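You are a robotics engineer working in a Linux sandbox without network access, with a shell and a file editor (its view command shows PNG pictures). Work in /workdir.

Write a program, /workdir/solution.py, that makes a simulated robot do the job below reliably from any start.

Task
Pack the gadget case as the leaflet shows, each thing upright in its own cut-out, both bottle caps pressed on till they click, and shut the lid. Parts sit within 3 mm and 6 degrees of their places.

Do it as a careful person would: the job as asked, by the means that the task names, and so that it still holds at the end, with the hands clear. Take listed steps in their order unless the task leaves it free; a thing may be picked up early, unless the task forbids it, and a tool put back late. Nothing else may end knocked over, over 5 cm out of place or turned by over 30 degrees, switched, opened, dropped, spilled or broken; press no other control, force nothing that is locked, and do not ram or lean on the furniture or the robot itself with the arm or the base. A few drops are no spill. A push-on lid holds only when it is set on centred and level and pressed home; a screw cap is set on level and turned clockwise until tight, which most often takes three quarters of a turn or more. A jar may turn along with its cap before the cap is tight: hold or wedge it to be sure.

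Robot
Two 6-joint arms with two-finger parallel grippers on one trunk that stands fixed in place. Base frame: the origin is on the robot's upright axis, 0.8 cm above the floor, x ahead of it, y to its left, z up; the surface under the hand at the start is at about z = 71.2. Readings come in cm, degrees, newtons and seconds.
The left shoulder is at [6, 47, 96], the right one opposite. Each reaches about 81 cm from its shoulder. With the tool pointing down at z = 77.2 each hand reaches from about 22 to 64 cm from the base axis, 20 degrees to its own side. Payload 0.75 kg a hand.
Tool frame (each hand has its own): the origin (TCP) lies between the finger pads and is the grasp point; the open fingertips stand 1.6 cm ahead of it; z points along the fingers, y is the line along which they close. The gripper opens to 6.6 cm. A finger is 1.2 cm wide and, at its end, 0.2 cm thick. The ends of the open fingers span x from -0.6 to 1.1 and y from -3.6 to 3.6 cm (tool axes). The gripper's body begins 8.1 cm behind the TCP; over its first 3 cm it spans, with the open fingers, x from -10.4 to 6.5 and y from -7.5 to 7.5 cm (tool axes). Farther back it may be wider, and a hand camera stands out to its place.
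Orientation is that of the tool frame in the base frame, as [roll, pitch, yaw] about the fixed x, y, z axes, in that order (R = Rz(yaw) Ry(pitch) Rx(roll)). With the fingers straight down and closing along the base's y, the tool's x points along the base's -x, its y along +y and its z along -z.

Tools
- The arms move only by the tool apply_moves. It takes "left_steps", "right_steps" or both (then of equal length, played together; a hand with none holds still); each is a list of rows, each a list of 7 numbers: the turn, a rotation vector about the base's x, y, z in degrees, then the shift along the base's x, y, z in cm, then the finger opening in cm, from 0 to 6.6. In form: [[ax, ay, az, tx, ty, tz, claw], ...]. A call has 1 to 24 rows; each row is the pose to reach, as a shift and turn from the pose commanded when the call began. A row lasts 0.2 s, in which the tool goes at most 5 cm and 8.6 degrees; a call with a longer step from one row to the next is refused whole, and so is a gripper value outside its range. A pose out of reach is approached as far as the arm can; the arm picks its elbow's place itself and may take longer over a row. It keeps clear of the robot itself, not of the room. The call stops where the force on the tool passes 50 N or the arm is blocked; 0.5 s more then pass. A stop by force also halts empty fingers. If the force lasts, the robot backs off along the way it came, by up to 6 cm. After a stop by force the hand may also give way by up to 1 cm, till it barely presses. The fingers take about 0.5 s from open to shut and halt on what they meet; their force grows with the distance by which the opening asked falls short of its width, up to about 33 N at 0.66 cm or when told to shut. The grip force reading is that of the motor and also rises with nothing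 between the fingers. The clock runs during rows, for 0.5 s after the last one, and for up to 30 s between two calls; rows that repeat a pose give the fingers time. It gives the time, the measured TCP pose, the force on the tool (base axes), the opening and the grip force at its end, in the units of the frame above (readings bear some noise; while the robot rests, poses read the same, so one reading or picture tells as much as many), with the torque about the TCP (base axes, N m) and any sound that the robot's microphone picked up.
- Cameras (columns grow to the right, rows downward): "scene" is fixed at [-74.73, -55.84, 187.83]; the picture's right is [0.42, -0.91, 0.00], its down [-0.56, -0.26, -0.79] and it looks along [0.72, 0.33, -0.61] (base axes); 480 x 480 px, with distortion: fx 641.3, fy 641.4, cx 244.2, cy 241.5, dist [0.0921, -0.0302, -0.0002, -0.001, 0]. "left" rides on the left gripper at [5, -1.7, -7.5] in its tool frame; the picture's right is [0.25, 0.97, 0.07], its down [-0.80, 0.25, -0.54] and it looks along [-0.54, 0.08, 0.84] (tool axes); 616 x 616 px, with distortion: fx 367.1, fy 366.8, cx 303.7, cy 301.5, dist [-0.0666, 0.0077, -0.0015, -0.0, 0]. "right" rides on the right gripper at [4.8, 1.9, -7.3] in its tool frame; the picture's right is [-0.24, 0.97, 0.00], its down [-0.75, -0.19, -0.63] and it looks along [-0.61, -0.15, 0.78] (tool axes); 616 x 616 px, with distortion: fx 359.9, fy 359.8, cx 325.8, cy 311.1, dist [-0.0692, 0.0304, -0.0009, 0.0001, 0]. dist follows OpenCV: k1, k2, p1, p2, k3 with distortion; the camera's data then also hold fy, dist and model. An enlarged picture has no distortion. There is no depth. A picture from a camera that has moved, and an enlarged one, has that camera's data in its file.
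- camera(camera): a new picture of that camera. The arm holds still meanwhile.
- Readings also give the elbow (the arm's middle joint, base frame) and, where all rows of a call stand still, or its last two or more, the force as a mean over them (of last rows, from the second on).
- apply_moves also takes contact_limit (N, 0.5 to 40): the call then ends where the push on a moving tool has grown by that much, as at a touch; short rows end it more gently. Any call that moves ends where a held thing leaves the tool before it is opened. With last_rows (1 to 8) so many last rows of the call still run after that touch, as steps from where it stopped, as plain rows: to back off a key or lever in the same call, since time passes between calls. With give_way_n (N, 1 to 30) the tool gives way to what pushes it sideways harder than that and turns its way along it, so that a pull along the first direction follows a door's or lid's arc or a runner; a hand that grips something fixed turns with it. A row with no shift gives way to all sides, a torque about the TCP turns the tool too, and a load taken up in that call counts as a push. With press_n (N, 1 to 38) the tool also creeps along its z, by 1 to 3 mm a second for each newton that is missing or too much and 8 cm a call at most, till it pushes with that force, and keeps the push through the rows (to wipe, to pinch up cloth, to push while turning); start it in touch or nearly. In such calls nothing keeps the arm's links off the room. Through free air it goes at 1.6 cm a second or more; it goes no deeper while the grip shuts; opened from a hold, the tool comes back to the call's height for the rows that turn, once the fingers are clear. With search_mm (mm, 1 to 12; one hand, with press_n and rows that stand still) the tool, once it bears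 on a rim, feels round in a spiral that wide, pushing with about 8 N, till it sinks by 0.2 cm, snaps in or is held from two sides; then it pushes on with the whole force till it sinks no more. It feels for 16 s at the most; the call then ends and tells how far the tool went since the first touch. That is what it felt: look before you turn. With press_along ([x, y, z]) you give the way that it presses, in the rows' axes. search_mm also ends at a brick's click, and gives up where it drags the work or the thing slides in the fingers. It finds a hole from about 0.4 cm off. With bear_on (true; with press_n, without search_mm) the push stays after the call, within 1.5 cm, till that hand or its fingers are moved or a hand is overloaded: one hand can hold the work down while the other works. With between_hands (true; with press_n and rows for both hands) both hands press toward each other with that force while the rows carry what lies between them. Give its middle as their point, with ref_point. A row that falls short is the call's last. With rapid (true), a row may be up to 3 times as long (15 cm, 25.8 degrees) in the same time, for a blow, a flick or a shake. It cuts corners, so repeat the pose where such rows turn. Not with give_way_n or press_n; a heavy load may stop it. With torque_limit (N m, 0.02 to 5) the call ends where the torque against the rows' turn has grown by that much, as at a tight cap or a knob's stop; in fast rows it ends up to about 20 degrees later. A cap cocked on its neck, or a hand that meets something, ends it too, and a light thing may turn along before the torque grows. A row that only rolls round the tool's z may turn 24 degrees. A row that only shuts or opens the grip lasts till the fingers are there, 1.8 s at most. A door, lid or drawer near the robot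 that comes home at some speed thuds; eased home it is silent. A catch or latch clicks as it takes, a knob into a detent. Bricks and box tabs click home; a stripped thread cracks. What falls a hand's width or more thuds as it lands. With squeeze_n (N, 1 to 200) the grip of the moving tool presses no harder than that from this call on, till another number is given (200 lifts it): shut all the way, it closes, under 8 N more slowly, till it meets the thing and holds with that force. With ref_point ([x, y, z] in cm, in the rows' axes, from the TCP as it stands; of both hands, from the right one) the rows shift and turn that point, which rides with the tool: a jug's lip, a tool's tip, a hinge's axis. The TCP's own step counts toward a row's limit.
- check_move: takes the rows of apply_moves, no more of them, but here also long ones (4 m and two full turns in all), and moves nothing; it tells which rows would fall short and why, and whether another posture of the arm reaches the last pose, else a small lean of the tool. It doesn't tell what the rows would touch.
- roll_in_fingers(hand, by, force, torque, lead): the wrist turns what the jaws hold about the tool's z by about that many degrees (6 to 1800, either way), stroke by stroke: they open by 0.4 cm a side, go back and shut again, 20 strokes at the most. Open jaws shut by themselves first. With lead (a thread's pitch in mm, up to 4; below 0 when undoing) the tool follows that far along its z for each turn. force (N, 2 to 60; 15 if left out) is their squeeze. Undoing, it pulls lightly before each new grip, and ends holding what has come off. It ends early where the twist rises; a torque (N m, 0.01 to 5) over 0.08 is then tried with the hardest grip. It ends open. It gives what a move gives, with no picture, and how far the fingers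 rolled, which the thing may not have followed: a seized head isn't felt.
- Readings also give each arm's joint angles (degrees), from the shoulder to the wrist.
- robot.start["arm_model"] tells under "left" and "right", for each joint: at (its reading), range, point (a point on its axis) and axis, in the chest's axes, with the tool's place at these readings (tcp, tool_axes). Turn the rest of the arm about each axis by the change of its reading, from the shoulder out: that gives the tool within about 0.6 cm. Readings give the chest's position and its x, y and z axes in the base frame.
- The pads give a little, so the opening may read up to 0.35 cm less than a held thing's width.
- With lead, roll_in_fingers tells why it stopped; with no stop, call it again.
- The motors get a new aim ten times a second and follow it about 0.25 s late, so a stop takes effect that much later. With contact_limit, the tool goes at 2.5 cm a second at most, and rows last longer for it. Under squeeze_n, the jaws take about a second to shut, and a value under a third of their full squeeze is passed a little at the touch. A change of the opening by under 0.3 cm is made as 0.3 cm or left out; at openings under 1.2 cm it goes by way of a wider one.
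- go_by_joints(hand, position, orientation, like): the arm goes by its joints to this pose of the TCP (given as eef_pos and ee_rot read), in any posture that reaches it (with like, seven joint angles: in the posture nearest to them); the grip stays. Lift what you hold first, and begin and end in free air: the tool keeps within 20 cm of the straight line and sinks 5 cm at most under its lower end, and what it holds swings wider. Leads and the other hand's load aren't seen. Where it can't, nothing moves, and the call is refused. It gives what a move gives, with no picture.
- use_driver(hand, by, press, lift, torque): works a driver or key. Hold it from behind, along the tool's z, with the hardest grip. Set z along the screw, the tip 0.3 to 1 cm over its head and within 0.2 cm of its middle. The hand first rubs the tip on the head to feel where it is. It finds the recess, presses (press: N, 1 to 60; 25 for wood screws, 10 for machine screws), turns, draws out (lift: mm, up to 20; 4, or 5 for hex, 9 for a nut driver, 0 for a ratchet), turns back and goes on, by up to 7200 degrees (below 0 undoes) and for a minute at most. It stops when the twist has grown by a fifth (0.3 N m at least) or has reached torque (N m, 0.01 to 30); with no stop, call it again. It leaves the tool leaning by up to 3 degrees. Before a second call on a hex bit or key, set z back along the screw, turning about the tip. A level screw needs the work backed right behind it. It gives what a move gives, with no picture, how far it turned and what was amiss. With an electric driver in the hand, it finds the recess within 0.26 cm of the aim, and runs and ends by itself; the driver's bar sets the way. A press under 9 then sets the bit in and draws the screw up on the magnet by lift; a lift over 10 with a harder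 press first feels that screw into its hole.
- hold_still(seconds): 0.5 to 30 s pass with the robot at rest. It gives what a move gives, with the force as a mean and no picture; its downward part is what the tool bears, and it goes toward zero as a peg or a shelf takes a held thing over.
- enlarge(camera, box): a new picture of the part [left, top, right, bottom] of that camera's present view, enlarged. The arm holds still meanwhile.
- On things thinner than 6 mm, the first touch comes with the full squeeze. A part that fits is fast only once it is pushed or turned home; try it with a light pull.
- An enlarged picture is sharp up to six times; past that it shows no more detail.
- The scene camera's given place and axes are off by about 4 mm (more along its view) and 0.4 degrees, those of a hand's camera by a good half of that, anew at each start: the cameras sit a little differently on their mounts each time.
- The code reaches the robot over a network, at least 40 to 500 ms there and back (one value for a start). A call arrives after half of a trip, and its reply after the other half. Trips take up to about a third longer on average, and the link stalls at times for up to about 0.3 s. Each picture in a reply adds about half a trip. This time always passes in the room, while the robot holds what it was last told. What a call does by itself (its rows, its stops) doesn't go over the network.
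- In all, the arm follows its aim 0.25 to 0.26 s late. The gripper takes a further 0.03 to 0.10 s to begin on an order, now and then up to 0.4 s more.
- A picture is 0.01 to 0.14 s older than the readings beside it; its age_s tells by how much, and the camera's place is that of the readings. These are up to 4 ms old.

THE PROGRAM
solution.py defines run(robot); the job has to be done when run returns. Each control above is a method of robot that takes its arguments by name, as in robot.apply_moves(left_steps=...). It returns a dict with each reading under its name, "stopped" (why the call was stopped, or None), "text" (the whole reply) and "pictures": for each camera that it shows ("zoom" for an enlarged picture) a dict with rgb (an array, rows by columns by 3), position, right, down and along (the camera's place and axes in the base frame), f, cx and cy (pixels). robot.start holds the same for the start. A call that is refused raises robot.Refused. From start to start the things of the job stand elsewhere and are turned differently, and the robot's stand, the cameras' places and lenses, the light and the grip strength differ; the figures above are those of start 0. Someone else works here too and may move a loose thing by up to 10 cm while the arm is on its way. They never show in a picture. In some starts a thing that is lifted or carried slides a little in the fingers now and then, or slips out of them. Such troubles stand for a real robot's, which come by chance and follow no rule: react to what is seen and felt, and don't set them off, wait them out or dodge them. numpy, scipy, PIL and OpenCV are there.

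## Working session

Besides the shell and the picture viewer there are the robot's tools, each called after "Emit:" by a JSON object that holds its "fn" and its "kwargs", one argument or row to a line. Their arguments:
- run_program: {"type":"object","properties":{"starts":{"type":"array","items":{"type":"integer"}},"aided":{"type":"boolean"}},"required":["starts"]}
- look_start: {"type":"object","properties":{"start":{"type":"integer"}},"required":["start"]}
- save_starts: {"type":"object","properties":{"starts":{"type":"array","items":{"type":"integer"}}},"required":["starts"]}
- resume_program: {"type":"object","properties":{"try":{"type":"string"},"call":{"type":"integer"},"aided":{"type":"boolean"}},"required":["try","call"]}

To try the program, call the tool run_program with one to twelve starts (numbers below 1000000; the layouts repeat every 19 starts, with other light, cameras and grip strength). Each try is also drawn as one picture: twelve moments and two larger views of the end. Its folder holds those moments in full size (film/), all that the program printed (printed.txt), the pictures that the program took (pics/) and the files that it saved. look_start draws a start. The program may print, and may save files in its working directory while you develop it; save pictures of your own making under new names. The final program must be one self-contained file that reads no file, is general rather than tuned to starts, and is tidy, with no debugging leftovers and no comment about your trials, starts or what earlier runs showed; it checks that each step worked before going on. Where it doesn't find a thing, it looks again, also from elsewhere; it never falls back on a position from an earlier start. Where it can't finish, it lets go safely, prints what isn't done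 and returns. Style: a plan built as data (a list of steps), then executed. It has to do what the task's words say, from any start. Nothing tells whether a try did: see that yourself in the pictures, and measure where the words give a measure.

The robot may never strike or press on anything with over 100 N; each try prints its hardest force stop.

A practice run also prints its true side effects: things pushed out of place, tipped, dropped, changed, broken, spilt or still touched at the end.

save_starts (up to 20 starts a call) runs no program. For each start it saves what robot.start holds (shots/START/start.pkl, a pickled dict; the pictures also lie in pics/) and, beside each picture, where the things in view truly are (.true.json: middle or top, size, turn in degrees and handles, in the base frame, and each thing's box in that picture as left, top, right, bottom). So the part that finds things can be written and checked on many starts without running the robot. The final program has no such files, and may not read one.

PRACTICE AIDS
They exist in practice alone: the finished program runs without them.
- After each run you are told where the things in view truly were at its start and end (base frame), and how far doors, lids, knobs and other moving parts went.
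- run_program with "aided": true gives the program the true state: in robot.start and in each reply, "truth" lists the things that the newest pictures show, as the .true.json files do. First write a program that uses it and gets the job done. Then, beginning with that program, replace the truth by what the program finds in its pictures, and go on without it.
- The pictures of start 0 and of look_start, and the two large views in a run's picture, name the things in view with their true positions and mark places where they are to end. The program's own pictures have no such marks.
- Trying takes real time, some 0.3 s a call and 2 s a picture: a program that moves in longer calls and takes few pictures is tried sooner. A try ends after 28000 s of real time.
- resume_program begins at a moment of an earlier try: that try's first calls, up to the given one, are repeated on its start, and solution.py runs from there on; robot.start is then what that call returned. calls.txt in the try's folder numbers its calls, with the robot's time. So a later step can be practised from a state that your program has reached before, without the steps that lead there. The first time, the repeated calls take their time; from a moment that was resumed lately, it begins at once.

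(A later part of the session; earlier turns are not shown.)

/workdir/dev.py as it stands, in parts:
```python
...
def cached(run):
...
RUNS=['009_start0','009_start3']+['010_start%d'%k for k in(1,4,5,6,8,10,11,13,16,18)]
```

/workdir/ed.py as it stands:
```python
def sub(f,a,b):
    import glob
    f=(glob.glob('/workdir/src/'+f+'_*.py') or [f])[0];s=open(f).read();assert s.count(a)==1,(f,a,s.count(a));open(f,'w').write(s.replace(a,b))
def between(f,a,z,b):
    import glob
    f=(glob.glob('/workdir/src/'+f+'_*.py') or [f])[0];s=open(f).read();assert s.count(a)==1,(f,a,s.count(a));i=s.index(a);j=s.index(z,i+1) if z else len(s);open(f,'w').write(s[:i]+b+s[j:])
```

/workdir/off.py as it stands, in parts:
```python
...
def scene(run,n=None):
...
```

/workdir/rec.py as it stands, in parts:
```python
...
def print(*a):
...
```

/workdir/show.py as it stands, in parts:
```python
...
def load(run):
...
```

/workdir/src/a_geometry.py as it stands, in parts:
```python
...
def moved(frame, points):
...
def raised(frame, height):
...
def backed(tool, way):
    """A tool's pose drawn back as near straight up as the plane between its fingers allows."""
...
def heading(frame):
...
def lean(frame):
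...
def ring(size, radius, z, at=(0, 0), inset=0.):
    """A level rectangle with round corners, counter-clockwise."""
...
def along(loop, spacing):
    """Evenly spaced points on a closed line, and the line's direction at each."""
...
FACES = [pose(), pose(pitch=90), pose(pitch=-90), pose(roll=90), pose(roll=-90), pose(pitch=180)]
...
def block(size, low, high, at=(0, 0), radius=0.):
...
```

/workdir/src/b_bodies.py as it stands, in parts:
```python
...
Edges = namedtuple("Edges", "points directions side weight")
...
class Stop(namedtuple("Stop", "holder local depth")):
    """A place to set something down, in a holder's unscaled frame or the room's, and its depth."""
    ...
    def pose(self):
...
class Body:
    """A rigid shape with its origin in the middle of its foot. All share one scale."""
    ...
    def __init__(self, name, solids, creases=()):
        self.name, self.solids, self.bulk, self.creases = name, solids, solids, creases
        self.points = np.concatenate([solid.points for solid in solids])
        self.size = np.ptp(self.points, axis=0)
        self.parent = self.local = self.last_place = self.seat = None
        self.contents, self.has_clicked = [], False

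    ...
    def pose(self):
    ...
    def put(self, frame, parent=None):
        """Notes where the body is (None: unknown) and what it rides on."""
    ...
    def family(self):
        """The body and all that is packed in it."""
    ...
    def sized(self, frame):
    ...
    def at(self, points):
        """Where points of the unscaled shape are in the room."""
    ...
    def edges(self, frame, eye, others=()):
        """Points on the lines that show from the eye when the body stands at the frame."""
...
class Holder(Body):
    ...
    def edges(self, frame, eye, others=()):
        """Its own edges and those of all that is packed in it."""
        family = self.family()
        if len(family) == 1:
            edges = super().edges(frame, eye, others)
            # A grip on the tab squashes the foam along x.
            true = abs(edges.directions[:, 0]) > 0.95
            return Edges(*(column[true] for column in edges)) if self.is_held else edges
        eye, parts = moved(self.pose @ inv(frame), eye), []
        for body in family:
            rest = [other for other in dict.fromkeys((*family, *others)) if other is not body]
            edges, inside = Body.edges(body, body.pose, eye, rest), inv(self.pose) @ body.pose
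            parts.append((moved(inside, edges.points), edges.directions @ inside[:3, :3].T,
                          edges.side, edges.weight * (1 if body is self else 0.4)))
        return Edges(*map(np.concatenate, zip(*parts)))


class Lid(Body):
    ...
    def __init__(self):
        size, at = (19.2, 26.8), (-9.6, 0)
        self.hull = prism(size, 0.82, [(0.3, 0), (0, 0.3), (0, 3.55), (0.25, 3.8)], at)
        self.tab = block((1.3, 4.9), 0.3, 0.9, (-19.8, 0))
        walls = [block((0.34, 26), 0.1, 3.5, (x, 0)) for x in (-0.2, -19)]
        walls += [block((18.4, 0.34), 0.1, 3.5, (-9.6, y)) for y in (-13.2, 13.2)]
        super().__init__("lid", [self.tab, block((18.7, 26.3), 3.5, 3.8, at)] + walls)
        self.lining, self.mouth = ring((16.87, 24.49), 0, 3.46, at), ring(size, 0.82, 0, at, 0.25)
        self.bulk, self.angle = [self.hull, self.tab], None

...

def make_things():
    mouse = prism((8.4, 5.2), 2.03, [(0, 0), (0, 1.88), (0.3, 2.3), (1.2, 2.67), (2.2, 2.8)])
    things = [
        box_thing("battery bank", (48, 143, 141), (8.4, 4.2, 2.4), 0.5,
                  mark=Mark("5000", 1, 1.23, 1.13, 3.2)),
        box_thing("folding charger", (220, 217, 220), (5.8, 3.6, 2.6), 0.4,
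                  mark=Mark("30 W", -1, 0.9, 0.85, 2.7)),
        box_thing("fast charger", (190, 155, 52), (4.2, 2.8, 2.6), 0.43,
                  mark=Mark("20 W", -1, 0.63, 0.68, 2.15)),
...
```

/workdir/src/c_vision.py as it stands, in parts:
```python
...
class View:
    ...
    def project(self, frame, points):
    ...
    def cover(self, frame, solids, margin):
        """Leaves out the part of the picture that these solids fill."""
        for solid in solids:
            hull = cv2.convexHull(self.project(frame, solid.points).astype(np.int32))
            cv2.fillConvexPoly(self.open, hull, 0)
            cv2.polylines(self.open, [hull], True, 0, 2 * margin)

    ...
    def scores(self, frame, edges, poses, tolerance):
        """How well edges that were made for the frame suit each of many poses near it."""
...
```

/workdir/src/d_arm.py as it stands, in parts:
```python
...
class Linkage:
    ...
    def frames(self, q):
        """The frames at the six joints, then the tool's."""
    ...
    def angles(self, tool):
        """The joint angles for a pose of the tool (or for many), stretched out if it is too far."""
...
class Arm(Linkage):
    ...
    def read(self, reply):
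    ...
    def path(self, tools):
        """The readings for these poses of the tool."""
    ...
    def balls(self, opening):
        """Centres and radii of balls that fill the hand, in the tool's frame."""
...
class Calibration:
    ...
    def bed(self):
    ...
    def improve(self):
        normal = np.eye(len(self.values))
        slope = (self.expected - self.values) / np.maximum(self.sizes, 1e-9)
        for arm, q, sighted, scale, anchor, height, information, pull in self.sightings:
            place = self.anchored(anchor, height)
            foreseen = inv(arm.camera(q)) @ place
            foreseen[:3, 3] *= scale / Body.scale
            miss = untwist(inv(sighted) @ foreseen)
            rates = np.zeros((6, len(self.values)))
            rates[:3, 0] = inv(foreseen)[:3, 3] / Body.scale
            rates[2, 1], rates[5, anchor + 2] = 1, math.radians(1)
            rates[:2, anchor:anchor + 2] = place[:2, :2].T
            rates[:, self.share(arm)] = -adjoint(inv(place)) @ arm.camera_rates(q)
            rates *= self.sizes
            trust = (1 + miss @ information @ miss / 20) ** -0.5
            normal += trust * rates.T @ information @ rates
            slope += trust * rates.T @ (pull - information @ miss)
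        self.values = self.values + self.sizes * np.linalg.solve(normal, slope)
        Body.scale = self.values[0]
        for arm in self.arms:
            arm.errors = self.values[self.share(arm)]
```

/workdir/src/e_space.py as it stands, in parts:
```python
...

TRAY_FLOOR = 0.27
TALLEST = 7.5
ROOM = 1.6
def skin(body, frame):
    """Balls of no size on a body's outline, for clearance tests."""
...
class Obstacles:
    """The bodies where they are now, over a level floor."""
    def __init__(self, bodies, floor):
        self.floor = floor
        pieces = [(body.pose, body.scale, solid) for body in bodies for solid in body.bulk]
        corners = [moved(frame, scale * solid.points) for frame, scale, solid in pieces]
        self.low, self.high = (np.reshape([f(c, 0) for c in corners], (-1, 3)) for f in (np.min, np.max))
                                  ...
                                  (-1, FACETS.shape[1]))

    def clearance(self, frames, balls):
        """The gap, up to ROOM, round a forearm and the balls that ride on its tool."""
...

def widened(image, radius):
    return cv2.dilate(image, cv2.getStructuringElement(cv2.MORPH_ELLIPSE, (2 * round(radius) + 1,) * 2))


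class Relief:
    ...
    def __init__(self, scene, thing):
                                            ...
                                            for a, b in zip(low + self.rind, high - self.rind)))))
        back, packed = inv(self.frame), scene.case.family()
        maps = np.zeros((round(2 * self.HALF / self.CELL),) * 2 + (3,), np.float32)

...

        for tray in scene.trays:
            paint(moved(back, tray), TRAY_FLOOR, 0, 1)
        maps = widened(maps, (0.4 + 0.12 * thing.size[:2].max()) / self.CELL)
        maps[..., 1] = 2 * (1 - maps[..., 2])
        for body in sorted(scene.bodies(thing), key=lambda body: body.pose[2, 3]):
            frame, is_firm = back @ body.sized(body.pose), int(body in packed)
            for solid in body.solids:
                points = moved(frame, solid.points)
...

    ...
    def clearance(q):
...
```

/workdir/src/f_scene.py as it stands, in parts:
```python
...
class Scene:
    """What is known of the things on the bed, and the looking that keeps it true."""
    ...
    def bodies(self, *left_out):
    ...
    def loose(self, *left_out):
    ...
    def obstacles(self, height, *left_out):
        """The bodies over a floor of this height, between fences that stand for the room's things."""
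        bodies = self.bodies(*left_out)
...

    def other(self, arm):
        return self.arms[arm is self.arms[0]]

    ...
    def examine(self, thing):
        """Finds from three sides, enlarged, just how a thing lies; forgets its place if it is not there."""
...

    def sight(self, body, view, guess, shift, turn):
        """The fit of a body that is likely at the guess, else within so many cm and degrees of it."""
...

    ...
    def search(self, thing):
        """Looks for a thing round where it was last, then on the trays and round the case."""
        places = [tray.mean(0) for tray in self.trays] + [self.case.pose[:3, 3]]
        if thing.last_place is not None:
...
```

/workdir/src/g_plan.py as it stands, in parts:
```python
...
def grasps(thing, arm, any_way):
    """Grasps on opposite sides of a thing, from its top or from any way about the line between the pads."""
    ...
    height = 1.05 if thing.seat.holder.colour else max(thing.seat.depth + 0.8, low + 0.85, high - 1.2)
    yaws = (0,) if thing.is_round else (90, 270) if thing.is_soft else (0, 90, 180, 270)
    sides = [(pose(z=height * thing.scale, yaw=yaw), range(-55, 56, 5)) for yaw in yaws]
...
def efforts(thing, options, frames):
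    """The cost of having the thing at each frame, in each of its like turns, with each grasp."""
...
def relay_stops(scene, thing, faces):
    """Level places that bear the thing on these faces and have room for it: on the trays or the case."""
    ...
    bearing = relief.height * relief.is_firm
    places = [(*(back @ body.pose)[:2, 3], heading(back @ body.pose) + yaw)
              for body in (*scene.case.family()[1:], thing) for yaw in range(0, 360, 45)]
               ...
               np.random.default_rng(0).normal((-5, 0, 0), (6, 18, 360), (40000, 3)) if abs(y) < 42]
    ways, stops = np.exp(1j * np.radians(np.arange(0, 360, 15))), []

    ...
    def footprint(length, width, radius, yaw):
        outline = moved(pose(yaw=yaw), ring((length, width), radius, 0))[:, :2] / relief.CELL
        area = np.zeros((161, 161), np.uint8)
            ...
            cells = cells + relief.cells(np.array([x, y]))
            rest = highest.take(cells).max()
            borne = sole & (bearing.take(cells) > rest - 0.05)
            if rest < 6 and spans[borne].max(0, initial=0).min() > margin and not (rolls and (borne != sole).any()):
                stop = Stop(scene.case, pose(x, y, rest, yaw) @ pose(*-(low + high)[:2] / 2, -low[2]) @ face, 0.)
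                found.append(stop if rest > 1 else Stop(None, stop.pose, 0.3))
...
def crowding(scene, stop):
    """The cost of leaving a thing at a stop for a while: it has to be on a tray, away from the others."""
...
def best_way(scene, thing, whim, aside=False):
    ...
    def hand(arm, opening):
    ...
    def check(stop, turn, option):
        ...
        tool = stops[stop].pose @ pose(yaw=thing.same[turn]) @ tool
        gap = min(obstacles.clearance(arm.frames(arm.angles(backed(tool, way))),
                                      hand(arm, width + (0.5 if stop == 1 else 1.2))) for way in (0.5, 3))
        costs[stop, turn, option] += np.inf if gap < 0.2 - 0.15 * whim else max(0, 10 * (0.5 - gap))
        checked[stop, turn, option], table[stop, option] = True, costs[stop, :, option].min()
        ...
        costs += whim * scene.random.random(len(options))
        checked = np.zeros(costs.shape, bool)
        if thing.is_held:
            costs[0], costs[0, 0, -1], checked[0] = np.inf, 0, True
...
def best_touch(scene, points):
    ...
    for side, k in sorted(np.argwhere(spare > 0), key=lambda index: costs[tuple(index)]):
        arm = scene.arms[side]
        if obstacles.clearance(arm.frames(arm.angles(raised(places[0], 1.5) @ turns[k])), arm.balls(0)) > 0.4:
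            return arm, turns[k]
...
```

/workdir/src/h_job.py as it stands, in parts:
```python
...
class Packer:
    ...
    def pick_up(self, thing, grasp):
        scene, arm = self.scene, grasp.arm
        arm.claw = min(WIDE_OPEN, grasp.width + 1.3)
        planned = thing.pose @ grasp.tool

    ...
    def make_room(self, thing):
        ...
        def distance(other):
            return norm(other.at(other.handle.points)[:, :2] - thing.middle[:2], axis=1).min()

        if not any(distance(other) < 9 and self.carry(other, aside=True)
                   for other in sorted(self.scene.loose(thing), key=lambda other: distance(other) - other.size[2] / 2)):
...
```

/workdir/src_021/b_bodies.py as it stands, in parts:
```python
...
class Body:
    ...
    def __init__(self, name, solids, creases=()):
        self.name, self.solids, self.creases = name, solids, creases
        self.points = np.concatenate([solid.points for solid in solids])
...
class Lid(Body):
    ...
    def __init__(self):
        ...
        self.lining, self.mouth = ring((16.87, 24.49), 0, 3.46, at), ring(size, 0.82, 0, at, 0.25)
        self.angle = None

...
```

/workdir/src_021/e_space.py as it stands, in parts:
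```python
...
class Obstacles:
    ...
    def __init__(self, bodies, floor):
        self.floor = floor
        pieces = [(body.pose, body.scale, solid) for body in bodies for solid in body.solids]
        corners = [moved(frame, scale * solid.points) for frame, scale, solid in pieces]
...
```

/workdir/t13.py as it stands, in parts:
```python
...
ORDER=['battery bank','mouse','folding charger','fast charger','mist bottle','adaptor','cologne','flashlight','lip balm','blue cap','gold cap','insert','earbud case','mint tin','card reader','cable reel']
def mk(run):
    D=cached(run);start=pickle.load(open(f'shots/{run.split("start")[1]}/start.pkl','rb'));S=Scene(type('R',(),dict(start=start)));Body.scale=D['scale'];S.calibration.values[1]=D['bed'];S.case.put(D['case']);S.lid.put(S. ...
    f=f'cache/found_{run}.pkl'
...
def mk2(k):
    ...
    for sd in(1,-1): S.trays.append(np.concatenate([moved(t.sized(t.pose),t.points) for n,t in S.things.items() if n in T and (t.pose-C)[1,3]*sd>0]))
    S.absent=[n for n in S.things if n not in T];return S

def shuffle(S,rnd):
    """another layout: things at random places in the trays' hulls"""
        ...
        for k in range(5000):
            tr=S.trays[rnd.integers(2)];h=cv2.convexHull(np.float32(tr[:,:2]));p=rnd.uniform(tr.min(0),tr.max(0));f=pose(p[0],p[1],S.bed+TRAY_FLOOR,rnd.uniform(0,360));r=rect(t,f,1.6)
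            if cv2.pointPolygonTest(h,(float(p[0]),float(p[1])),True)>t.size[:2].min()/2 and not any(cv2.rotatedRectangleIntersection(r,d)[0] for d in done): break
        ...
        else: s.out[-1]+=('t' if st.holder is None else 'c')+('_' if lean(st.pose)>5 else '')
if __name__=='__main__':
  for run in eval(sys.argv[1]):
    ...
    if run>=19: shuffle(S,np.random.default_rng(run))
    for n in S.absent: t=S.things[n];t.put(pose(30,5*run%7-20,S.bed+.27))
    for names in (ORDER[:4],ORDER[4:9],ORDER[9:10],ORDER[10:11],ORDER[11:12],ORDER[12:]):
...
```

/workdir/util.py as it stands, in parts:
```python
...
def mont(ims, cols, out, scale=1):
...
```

```bash
cd /workdir && cat > t22.py <<'E'
from t13 import *
def why(run,name):
    S=mk2(run%19)
    if run>=19: shuffle(S,np.random.default_rng(run))
    row=next(r for r in (ORDER[:4],ORDER[4:9],ORDER[9:10],ORDER[10:11],ORDER[11:12],ORDER[12:]) if name in r)
    for n in ORDER[:ORDER.index(row[-1])+1]:
        if n!=name: t=S.things[n];t.parent,t.local=t.seat.holder,t.seat.local
    t=S.things[name];op=[g for a in S.arms for g in grasps(t,a,False)];c=efforts(t,op,np.array([t.pose,t.seat.pose]));ob=S.obstacles(TRAY_FLOOR,t)
    print(run,name,t.pose[:2,3],round(heading(t.pose)),'scale %.2f'%Body.scale,'case',S.case.pose[:2,3],heading(S.case.pose),S.absent)
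    for s,F in enumerate((t.pose,t.seat.pose)):
        o=[]
        for j,k in np.argwhere(np.isfinite(c[s])):
            a,tool,w=op[k];T=F@pose(yaw=t.same[j])@tool
            o.append(([round(float(ob.clearance(a.frames(a.angles(backed(T,z))),a.balls(min(6.6,w+(1.2,.5)[s])))),2) for z in(.5,3)],a.name[0],int(k),round(180-lean(T))))
        o.sort(key=lambda x:-min(x[0]));print('  ',('pick','seat')[s],len(o),'ok',sorted({x[2] for x in o if min(x[0])>.2})[:40],o[:3])
if __name__=='__main__':
    for a in sys.argv[1:]: r,n=a.split(':');why(int(r),next(x for x in ORDER if x.startswith(n)))
E
python t22.py 6:mou 17:mou 2:ins 9:ins 11:ins 18:ins 18:mis
```

```text
6 mouse [66.4 42.1] 178 scale 0.94 case [50.   2.8] -8.0 ['blue cap']
   pick 20 ok [] [([-1.63, -1.63], 'l', 73, 35), ([-1.72, -1.72], 'l', 74, 30), ([-1.8, -1.8], 'l', 96, 35)]
   seat 107 ok [145, 146, 147, 148, 149, 150, 168, 169, 170, 171, 172, 191, 192, 193, 194, 195, 218, 219, 220, 221, 240, 241, 242, 243, 244, 262, 263, 264, 265, 266, 267] [([0.47, 1.35], 'r', 149, 0), ([0.47, 1.35], 'r', 172, 0), ([0.47, 1.35], 'r', 195, 0)]
17 mouse [46.8 44.3] -178 scale 0.94 case [45.8  4.1] 2.0 ['blue cap']
   pick 44 ok [] [([-2.47, -2.47], 'l', 15, 20), ([-2.47, -2.47], 'l', 38, 20), ([-2.47, -2.47], 'l', 40, 30)]
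   seat 97 ok [145, 146, 147, 148, 149, 150, 151, 168, 169, 170, 171, 172, 173, 191, 192, 193, 194, 195, 217, 218, 219, 220, 221, 240, 241, 242, 243, 244, 262, 263, 264, 265, 266, 267] [([0.47, 1.35], 'r', 149, 0), ([0.47, 1.35], 'r', 172, 0), ([0.47, 1.35], 'r', 195, 0)]
2 insert [ 61.5 -22.6] -172 scale 0.93 case [46.3  5.3] 5.0 ['blue cap']
   pick 0 ok [] []
   seat 43 ok [9, 10, 11, 12, 13, 14, 15, 16, 17, 18, 19, 20, 21, 23, 24, 25, 26, 27, 28, 29, 30, 31, 32, 33, 34, 35, 36, 46, 47, 48, 49, 50, 51, 52, 53, 83, 84, 85, 86, 87] [([1.6, 1.6], 'l', 9, 10), ([1.6, 1.6], 'l', 10, 5), ([1.6, 1.6], 'l', 11, 0)]
9 insert [ 63.7 -20.3] -159 scale 1.00 case [46.5  5.9] 13.0 ['blue cap']
   pick 0 ok [] []
   seat 42 ok [9, 10, 11, 12, 13, 14, 15, 16, 17, 18, 19, 20, 21, 22, 23, 24, 25, 26, 27, 28, 29, 30, 31, 32, 33, 34, 35, 46, 47, 48, 49, 50, 51, 52, 84, 85, 86, 87, 88, 89] [([1.6, 1.6], 'l', 9, 10), ([1.6, 1.6], 'l', 10, 5), ([1.6, 1.6], 'l', 11, 0)]
11 insert [ 62.  -18.2] -170 scale 0.94 case [48.6  9.9] 11.0 ['blue cap']
   pick 0 ok [] []
   seat 29 ok [8, 9, 10, 11, 12, 13, 14, 15, 16, 17, 18, 19, 20, 21, 23, 24, 25, 26, 27, 28, 29, 30, 31, 32, 33, 34, 35, 36, 37] [([1.6, 1.6], 'l', 8, 15), ([1.6, 1.6], 'l', 9, 10), ([1.6, 1.6], 'l', 10, 5)]
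18 insert [ 62.1 -11.8] -142 scale 0.94 case [46.4 12.2] 28.0 ['blue cap']
   pick 0 ok [] []
   seat 31 ok [7, 8, 9, 10, 11, 12, 13, 14, 15, 16, 17, 18, 19, 20, 21, 23, 24, 25, 26, 27, 28, 29, 30, 31, 32, 33, 34, 35, 36, 37, 38] [([1.6, 1.6], 'l', 7, 20), ([1.6, 1.6], 'l', 8, 15), ([1.6, 1.6], 'l', 9, 10)]
18 mist bottle [38.5 44.7] 180 scale 0.94 case [46.4 12.2] 28.0 ['blue cap']
   pick 122 ok [8, 9, 10, 11, 12, 13, 14, 15, 16, 17, 18, 19, 20, 21, 22, 23, 24, 25, 26, 27, 28, 29, 30, 31, 32, 33, 34, 35, 36, 37, 38, 39, 40, 41, 42, 43, 44, 45, 54, 55] [([1.6, 1.6], 'l', 27, 35), ([1.6, 1.6], 'l', 28, 30), ([1.6, 1.6], 'l', 29, 25)]
   seat 34 ok [] [([-1.38, -0.73], 'l', 37, 15), ([-1.38, -0.73], 'l', 83, 15), ([-1.39, -0.74], 'l', 76, 20)]
```

```bash
cd /workdir && python - <<'E'
from t13 import *
S=mk2(17);t=S.things['mouse'];a,tool,w=[g for a in S.arms for g in grasps(t,a,False)][15];T=t.pose@tool
print(T[:3,2],[(b.name,round(Obstacles([b],0).clearance(a.frames(a.angles(T)),a.balls(6)),2)) for b in S.bodies(t) if Obstacles([b],0).clearance(a.frames(a.angles(T)),a.balls(6))<1.5])
print([ (moved(inv(S.case.pose),x).min(0),moved(inv(S.case.pose),x).max(0)) for x in S.trays],(inv(S.case.pose)@t.pose)[:2,3])
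S=mk2(6);t=S.things['mouse'];a,tool,w=[g for a in S.arms for g in grasps(t,a,False)][73];T=t.pose@tool
print(T[:3,2],[(b.name,round(Obstacles([b],0).clearance(a.frames(a.angles(T)),a.balls(6)),2)) for b in S.bodies(t) if Obstacles([b],0).clearance(a.frames(a.angles(T)),a.balls(6))<1.5])
print([ (moved(inv(S.case.pose),x).min(0),moved(inv(S.case.pose),x).max(0)) for x in S.trays],(inv(S.case.pose)@t.pose)[:2,3])
ims=[lab(cv2.resize(cv2.imread(f'shots/{k}/pics/000_scene.png')[90:330,60:420,::-1],None,fx=1.25,fy=1.25,interpolation=cv2.INTER_CUBIC),str(k)) for k in(17,6,18,11,3,8)]
mont(ims,3,'tmp/a.png')
E
```

```text
[ 0.342  0.012 -0.94 ] []
[(array([-16.961,  15.939,   0.3  ]), array([ 6.443, 42.595,  6.719])), (array([ -9.735, -42.022,   0.3  ]), array([ 16.34 , -17.187,   6.531]))] [ 2.402 40.141]
[ 0.573 -0.02  -0.819] []
[(array([-10.957,  17.64 ,   0.4  ]), array([15.114, 43.855,  6.819])), (array([ -5.268, -42.275,   0.4  ]), array([ 22.85 , -16.008,   6.631]))] [10.771 41.2  ]
```

View /workdir/tmp/a.png

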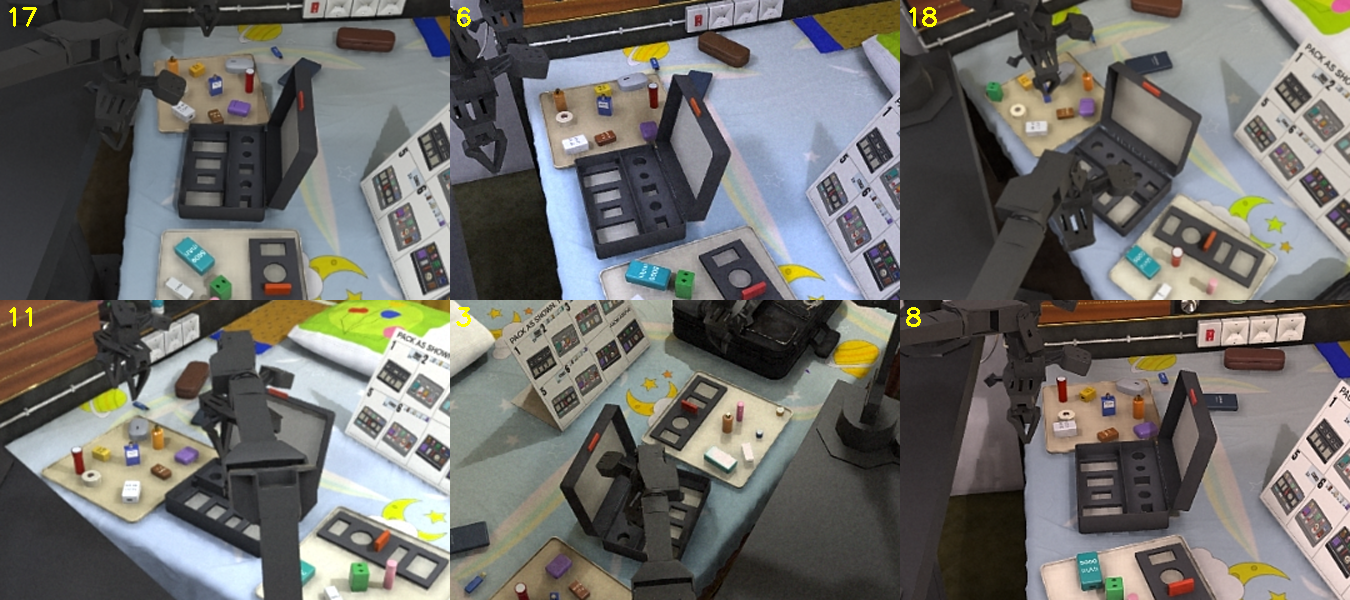

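```bash
cd /workdir && cat > t23.py <<'E'
from t13 import *
from scipy.optimize import minimize
def E(w,l,r,z,sp=.7):
    p,d=along(ring((w,l),r,z),sp);return Edges(p,d,np.zeros(len(p)),np.ones(len(p)))
ims=[]
for run in RUNS[:7]:
    D=cached(run);P,trays=pickle.load(open(f'cache/found_{run}.pkl','rb')) if os.path.exists(f'cache/found_{run}.pkl') else (None,None)
    if P is None: continue
    for side in(0,1):
        V=D['SV'][3*side:3*side+3];c=np.array(cv2.minAreaRect(np.float32(trays[side][:,:2]))[0]);rnd=np.random.default_rng(0)
        def sc(x,tol):
            F=pose(x[0],x[1],D['bed'],x[2]);e=E(x[3],x[4],1.5,x[5]);return sum(v.scores(F,e,F[None],tol)[0] for v in V)
        mu=np.r_[c,heading(D['case']),30,30,1];C=np.diag([2,2,6,1.5,1.5,.3])**2
        for tol in(1.2,1,.8,.6,.5,.4,.3,.25,.2,.15,.12,.12,.12):
            X=rnd.multivariate_normal(mu,C,250);s=np.array([sc(x,tol) for x in X]);B=X[np.argsort(-s)[:25]];mu=B.mean(0);C=np.cov(B.T)*1.5
        print(run,side,'scale %.3f'%D['scale'],'size',mu[3:5],mu[3:5]/D['scale'],'h %.2f'%mu[5],'yaw %.0f'%(mu[2]-heading(D['case'])),'at',moved(inv(D['case']),np.r_[mu[:2],0])[:2].round(1),'%.2f'%s.max())
        if len(ims)<3:
            v=V[0];u=v.project(pose(mu[0],mu[1],D['bed'],mu[2]),E(mu[3],mu[4],1.5,mu[5]).points);im=v.rgb.copy()
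            for p in u: cv2.circle(im,tuple((p*16).astype(int)),8,(255,0,0),-1,cv2.LINE_AA,4)
            ims.append(im[::-1,::-1][200:,60:-60].copy())
mont(ims,3,'tmp/a.png')
E
python t23.py
```

```text
009_start0 0 scale 0.960 size [30.462 26.538] [31.743 27.654] h 0.47 yaw 9 at [-1.2 29.8] 1.49
009_start0 1 scale 0.960 size [30.    26.854] [31.262 27.983] h 0.79 yaw 3 at [  0.2 -33.9] 1.53
009_start3 0 scale 0.943 size [29.208 28.748] [30.982 30.494] h 0.67 yaw -17 at [11.2 31.5] 1.64
009_start3 1 scale 0.943 size [28.11  28.345] [29.817 30.066] h 0.56 yaw -11 at [ -4.8 -31.1] 1.58
010_start1 0 scale 0.966 size [29.367 26.04 ] [30.409 26.963] h 0.76 yaw 0 at [-1.4 32.6] 1.69
010_start1 1 scale 0.966 size [29.285 29.911] [30.324 30.972] h 0.80 yaw 2 at [  1.6 -28.5] 1.29
010_start4 0 scale 0.996 size [27.393 29.391] [27.493 29.498] h 0.62 yaw -1 at [ 0.6 31.1] 1.72
010_start4 1 scale 0.996 size [27.312 29.305] [27.411 29.412] h 0.83 yaw -4 at [ -3.6 -31.2] 1.67
010_start5 0 scale 0.974 size [30.561 26.962] [31.374 27.679] h 0.79 yaw 7 at [-2.9 32.4] 1.58
010_start5 1 scale 0.974 size [28.404 27.061] [29.159 27.78 ] h 0.55 yaw 11 at [  4.8 -32.2] 1.56
010_start6 0 scale 0.949 size [31.445 29.316] [33.152 30.908] h 0.66 yaw 0 at [ 2.6 29.7] 1.53
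010_start6 1 scale 0.949 size [31.908 29.353] [33.64  30.947] h 0.74 yaw 4 at [  7.3 -29.1] 1.79
010_start8 0 scale 0.941 size [27.824 29.757] [29.568 31.621] h 0.71 yaw 3 at [-2.5 31.2] 1.48
010_start8 1 scale 0.941 size [28.21  29.338] [29.978 31.177] h 0.33 yaw 13 at [  0.1 -32.4] 1.60
```

View /workdir/tmp/a.png

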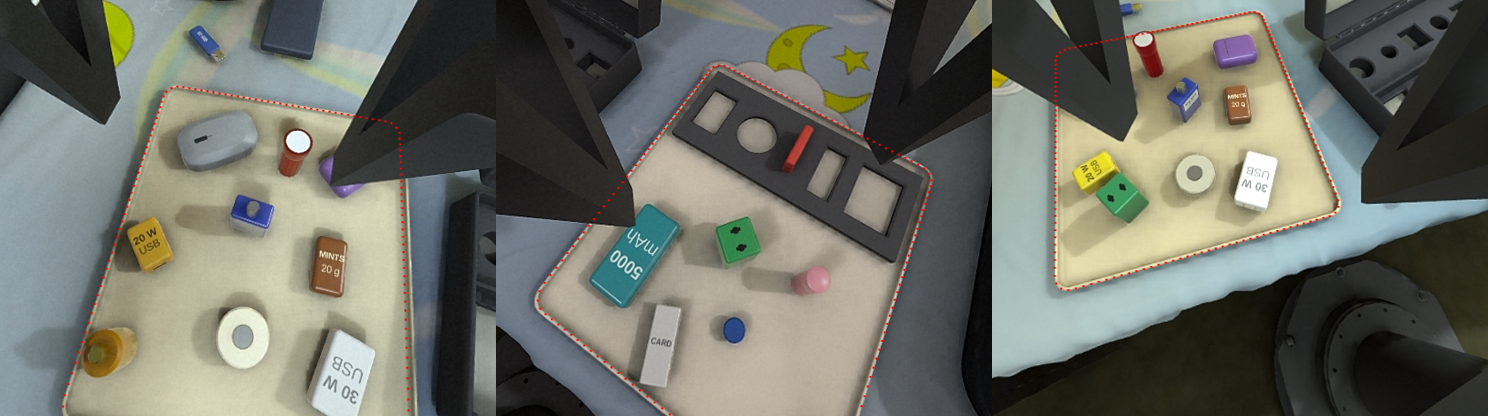

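```bash
cd /workdir
cat > e4.py <<'E'
from ed import *
sub('b','''        self.name, self.solids, self.bulk, self.creases = name, solids, solids, creases''','''        self.name, self.solids, self.creases = name, solids, creases''')
sub('b','''        self.bulk, self.angle = [self.hull, self.tab], None''','''        self.angle = None''')
sub('e','''in body.bulk]''','''in body.solids]''')
sub('b','''            # A grip on the tab squashes the foam along x.
            true = abs(edges.directions[:, 0]) > 0.95
            return Edges(*(column[true] for column in edges)) if self.is_held else edges
''','''            if not self.is_held:
                return edges
            # A grip on the tab squashes all of the foam along the line between the pads.
            true = abs(edges.directions @ self.local[1, :3]) > 0.95
            return Edges(*(column[true] for column in edges))
''')
sub('b','''def make_things():''','''class Tray(Body):
    """A tray, with a fence beyond its outer side that stands for the room's other things."""

    scale = 1.
    FLOOR, RIM = 0.27, 0.9

    def __init__(self, frame, length, width, side):
        rims = [block((0.3, width), 0, self.RIM, (x * length / 2, 0)) for x in (-1, 1)]
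        rims += [block((length, 0.3), 0, self.RIM, (0, y * width / 2)) for y in (-1, 1)]
        fence = block((40, 10), 0, 18, (8, side * (width / 2 + 10.5)))
        super().__init__("tray", [block((length, width), 0, self.FLOOR), *rims, fence])
        self.put(frame)


def make_things():''')
sub('e','''TRAY_FLOOR = 0.27
''','')
between('e','''        for tray in scene.trays:
''','''            for solid in body.solids:''','''        maps[..., 1] = 2
        for body in scene.trays + sorted(scene.bodies(thing), key=lambda body: body.pose[2, 3]):
            frame, is_firm = back @ body.sized(body.pose), int(body in firm)
''')
sub('e','''back, packed = inv(self.frame), scene.case.family()''','''back, firm = inv(self.frame), scene.trays + scene.case.family()''')
sub('e','''def widened(image''','''def swept(balls, tool):
    """The balls of a hand on its way from above down to just over this pose."""
    near, nearer = ((inv(tool) @ backed(tool, way))[:3, 3] for way in (2.5, 0.5))
    return np.concatenate([balls + (*near, 0), balls + (*nearer, 0)]
                          + [balls[balls[:, 3] > 0] + (*(near + rise * tool[2, :3]), 0)
                             for rise in np.arange(1.5, 8, 1.5)])


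def widened(image''')
between('f','''        """The bodies over a floor of this height, between''','''    def other(self''','''        """The bodies over a floor that lies so high over the bed."""
        return Obstacles(self.bodies(*left_out) + self.trays, self.bed + height)

''')
between('f','''        for arm in self.arms:
            feet = ''','''    def sight(self''','''        self.trays = [self.find_tray(views, centre) for views, centre in sides]

    def find_tray(self, views, centre):
        """The tray round the things near the centre: the four lines that lie best on edges."""
        feet = np.vstack([centre] + [thing.at(thing.points) for thing in self.loose()
                                     if norm(thing.middle - centre) < 30])
        middle = pose(*(feet.min(0) + feet.max(0))[:2] / 2, self.bed + 0.7, heading(self.case.pose))
        line = Edges(np.outer(np.arange(-20, 21), (0, 0.5, 0)), np.array([0, 1, 0]), np.zeros(41), np.ones(41))
        for view in views:
            view.cover(self.case.sized(self.case.pose), [self.case.hull], 5)

        def side(yaw):
            frame = middle @ pose(yaw=yaw)
            ways = max(9, moved(inv(frame), feet)[:, 0].max()) + np.arange(0.4, 9, 0.15)
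            poses = np.array([frame @ pose(way) for way in ways])
            score = sum(view.scores(poses[10], line, poses, 0.25) for view in views) - 0.05 * ways
            return score.max(), ways[score.argmax()]

        yaw = max(range(-35, 36), key=lambda yaw: sum(side(yaw + turn)[0] for turn in range(0, 360, 90)))
        back, left, front, right = (side(yaw + turn)[1] for turn in range(0, 360, 90))
        return Tray(middle @ pose(yaw=yaw) @ pose((back - front) / 2, (left - right) / 2, -0.7),
                    back + front, left + right, views[0].arm.side)

''')
sub('c','''        """Leaves out the part of the picture that these solids fill."""
''','''        """Leaves out the part of the picture that these solids fill."""
        self.maps.clear()
''')
sub('f','''[tray.mean(0) for tray in self.trays] + [self.case.pose[:3, 3]]''','''[body.pose[:3, 3] for body in (*self.trays, self.case)]''')
sub('g','''    yaws = (0,) if thing.is_round else (90, 270) if thing.is_soft else (0, 90, 180, 270)''','''    yaws = (0,) if thing.is_round else (0, 90, 180, 270)''')
between('g','''    places = [(*(back @ body.pose)''','''    ways, stops =''','''
    def spots(body, spacing, counts, turn):
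        frame = back @ body.sized(body.pose)
        points = moved(frame, spacing * np.array(list(product(*(range(-n, n + 1) for n in (*counts, 0))))))
        return [(x, y, heading(frame) + yaw) for x, y, _ in points for yaw in range(0, 360, turn)]

    places = spots(scene.case, 0.6, (16, 22), 15) + [spot for tray in scene.trays for spot in spots(tray, 1.5, (9, 9), 15)]
    np.random.default_rng(0).shuffle(places)
    places = [spot for body in (*scene.case.family()[1:], thing) for spot in spots(body, 0, (0, 0), 45)] + places
''')
sub('g','''ring((length, width), radius, 0))[:, :2] / relief.CELL''','''ring((length, width), radius, 0))[:, :2] * 0.98 / relief.CELL''')
between('g','''            rest = highest.take(cells).max()''','''                stop = Stop(scene.case''','''            rest = highest.take(cells, mode="clip").max()
            if 0.5 < rest < 1.2 or rest > 6:
                continue
            borne = sole & (bearing.take(cells, mode="clip") > rest - 0.05)
            if (borne == sole).all() or not rolls and spans[borne].max(0, initial=0).min() > margin:
''')
sub('g','''        gap = min(obstacles.clearance(arm.frames(arm.angles(backed(tool, way))),
                                      hand(arm, width + (0.5 if stop == 1 else 1.2))) for way in (0.5, 3))
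''','''        balls = swept(hand(arm, width + (0.5 if stop == 1 else 1.2)), tool)
        gap = obstacles.clearance(arm.frames(arm.angles(tool)), balls)
''')
sub('g','''        checked = np.zeros(costs.shape, bool)
''','''        # Held by its tab's thin side, the insert is too short to come to rest on the posts.
        costs[1, :, [thing.is_soft and option.width < 2 for option in options]] = np.inf
        checked = np.zeros(costs.shape, bool)
''')
sub('g','''        arm = scene.arms[side]
        if obstacles.clearance(arm.frames(arm.angles(raised(places[0], 1.5) @ turns[k])), arm.balls(0)) > 0.4:''','''        arm, tool = scene.arms[side], raised(places[0], 1) @ turns[k]
        if obstacles.clearance(arm.frames(arm.angles(tool)), swept(arm.balls(0), tool)) > 0.4:''')
sub('h','''return norm(other.at(other.handle.points)[:, :2] - thing.middle[:2], axis=1).min()''','''return norm(skin(other, other.pose)[:, None, :2] - skin(thing, thing.pose)[:, :2], axis=2).min()''')
sub('h','''distance(other) < 9 and''','''distance(other) < 7 and''')
sub('h','''grasp.width + 1.3)
        planned''','''grasp.width + 1.3 - min(0.7, self.whim) * scene.random.random())
        planned''')
import glob
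for f in glob.glob('src/*.py'): s=open(f).read();open(f,'w').write(s.replace('TRAY_FLOOR','Tray.FLOOR'))
s=open('t13.py').read().replace('TRAY_FLOOR','Tray.FLOOR')
s=s.replace("    S.absent=[n for","""    S.hulls=S.trays;S.trays=[]
    for h,sd in zip(S.hulls,(1,-1)):
        yaw=heading(S.case.pose) if sd>0 else (heading(S.insert.pose)+90)%180-90;p=moved(pose(yaw=-yaw),h);lo,hi=p.min(0)-.8,p.max(0)+.8
        S.trays.append(Tray(pose(yaw=yaw)@pose(*(lo+hi)[:2]/2,S.bed),*(hi-lo)[:2],sd))
    S.absent=[n for""").replace("tr=S.trays[","tr=S.hulls[").replace("t.put(pose(30,5*run%7-20,S.bed+.27))","t.put(pose(30,0,S.bed+.27));t.put(min(relay_stops(S,t,FACES[:1]),key=lambda st:crowding(S,st)).pose)")
open('t13.py','w').write(s)
E
python e4.py; cat > t24.py <<'E'
from t13 import *
for run in RUNS:
    D=cached(run);start=pickle.load(open(f'shots/{run.split("start")[1]}/start.pkl','rb'));S=Scene(type('R',(),dict(start=start)));Body.scale=D['scale'];S.calibration.values[1]=D['bed'];S.case.put(D['case'])
    P,_=pickle.load(open(f'cache/found_{run}.pkl','rb'));o=[]
    for n in P: S.things[n].put(P[n])
    t0=time.time()
    for k,a in enumerate(S.arms):
        V=D['SV'][3*k:3*k+3]
        for v in V: v.arm=a
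        t=S.find_tray(V,moved(S.case.pose,np.array([-2,31.*a.side,.27])));o+=[np.ptp(t.solids[0].points,axis=0)[:2].round(1),round(heading(t.pose)-heading(S.case.pose)),(inv(S.case.pose)@t.pose)[:2,3].round(1)]
    print(run,*o,'%.1fs'%(time.time()-t0))
E
python t24.py;export OMP_NUM_THREADS=1 OPENBLAS_NUM_THREADS=1; (python t13.py "range(0,19,2)" > tmp/p0.txt 2>&1 & python t13.py "range(1,19,2)" > tmp/p1.txt 2>&1; wait); cat tmp/p0.txt tmp/p1.txt | cut -c1-220
```

```text
009_start0 [29.1 26.5] 9 [-1.1 29.8] [30.1 26.9] 3 [  0.2 -33.9] 0.6s
009_start3 [29.2 28.7] -17 [11.1 31.5] [29.  28.2] -11 [ -4.5 -31.2] 0.7s
010_start1 [28.9 26.1] 0 [-1.1 32.6] [28.1 25.9] 2 [  1.4 -30.6] 0.6s
010_start4 [26.8 29.4] -1 [ 0.7 31.1] [27.6 29.5] -4 [ -3.6 -31.2] 0.6s
010_start5 [30.  27.1] 6 [-2.6 32.4] [30.2 27. ] 11 [  5.8 -32. ] 0.6s
010_start6 [31.4 28.9] 0 [ 2.6 29.8] [31.5 29.4] 4 [  7.5 -29.1] 0.7s
010_start8 [27.8 30. ] 3 [-2.5 31. ] [27.4 29.9] 13 [  0.4 -32.7] 0.6s
010_start10 [28.4 28.9] 19 [ 1.1 32.5] [28.2 28.8] 14 [  7.1 -30.3] 0.8s
010_start11 [32.  29.2] -1 [-0.3 29.8] [31. 29.] 0 [ -1.6 -31.3] 0.6s
010_start13 [28.1 28.8] 0 [-1.1 30.2] [28.3 28.8] -3 [ -2.9 -31.3] 0.6s
010_start16 [31.6 27.2] -2 [ 0.4 30.3] [30.5 27.1] 3 [  0.3 -29.7] 0.6s
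010_start18 [27.9 27.6] -10 [ 8.7 30.5] [26.6 27.6] 3 [ -4.4 -29.1] 0.6s
0 [51.  6.] 51s 26 fla:L25t mis:L5t ear:L20t ear:L15t FAIL(no arm can take the mouse to its place) mis:L5c mis:R45 ear:L15
2 [46.  5.] 32s 23 mis:R40
4 [47.  4.] 29s 23 
6 [50.  3.] 30s 24 blu:R40
8 [52. -7.] 30s 23 mis:R40
10 [46. -8.] 16s 21 
12 [49. -2.] 21s 22 
14 [43.  1.] 13s 19 
16 [45.  5.] 19s 22 
18 [46. 12.] 17s 22 
1 [43.  2.] 17s 20 
3 [ 41. -10.] 19s 23 
5 [46.  1.] 17s 20 
7 [46.  7.] 15s 21 
9 [46.  6.] 24s 22 
11 [49. 10.] 18s 22 
13 [47.  0.] 20s 20 ada:L40
15 [48.  1.] 17s 22 
17 [46.  4.] 22s 22 
```

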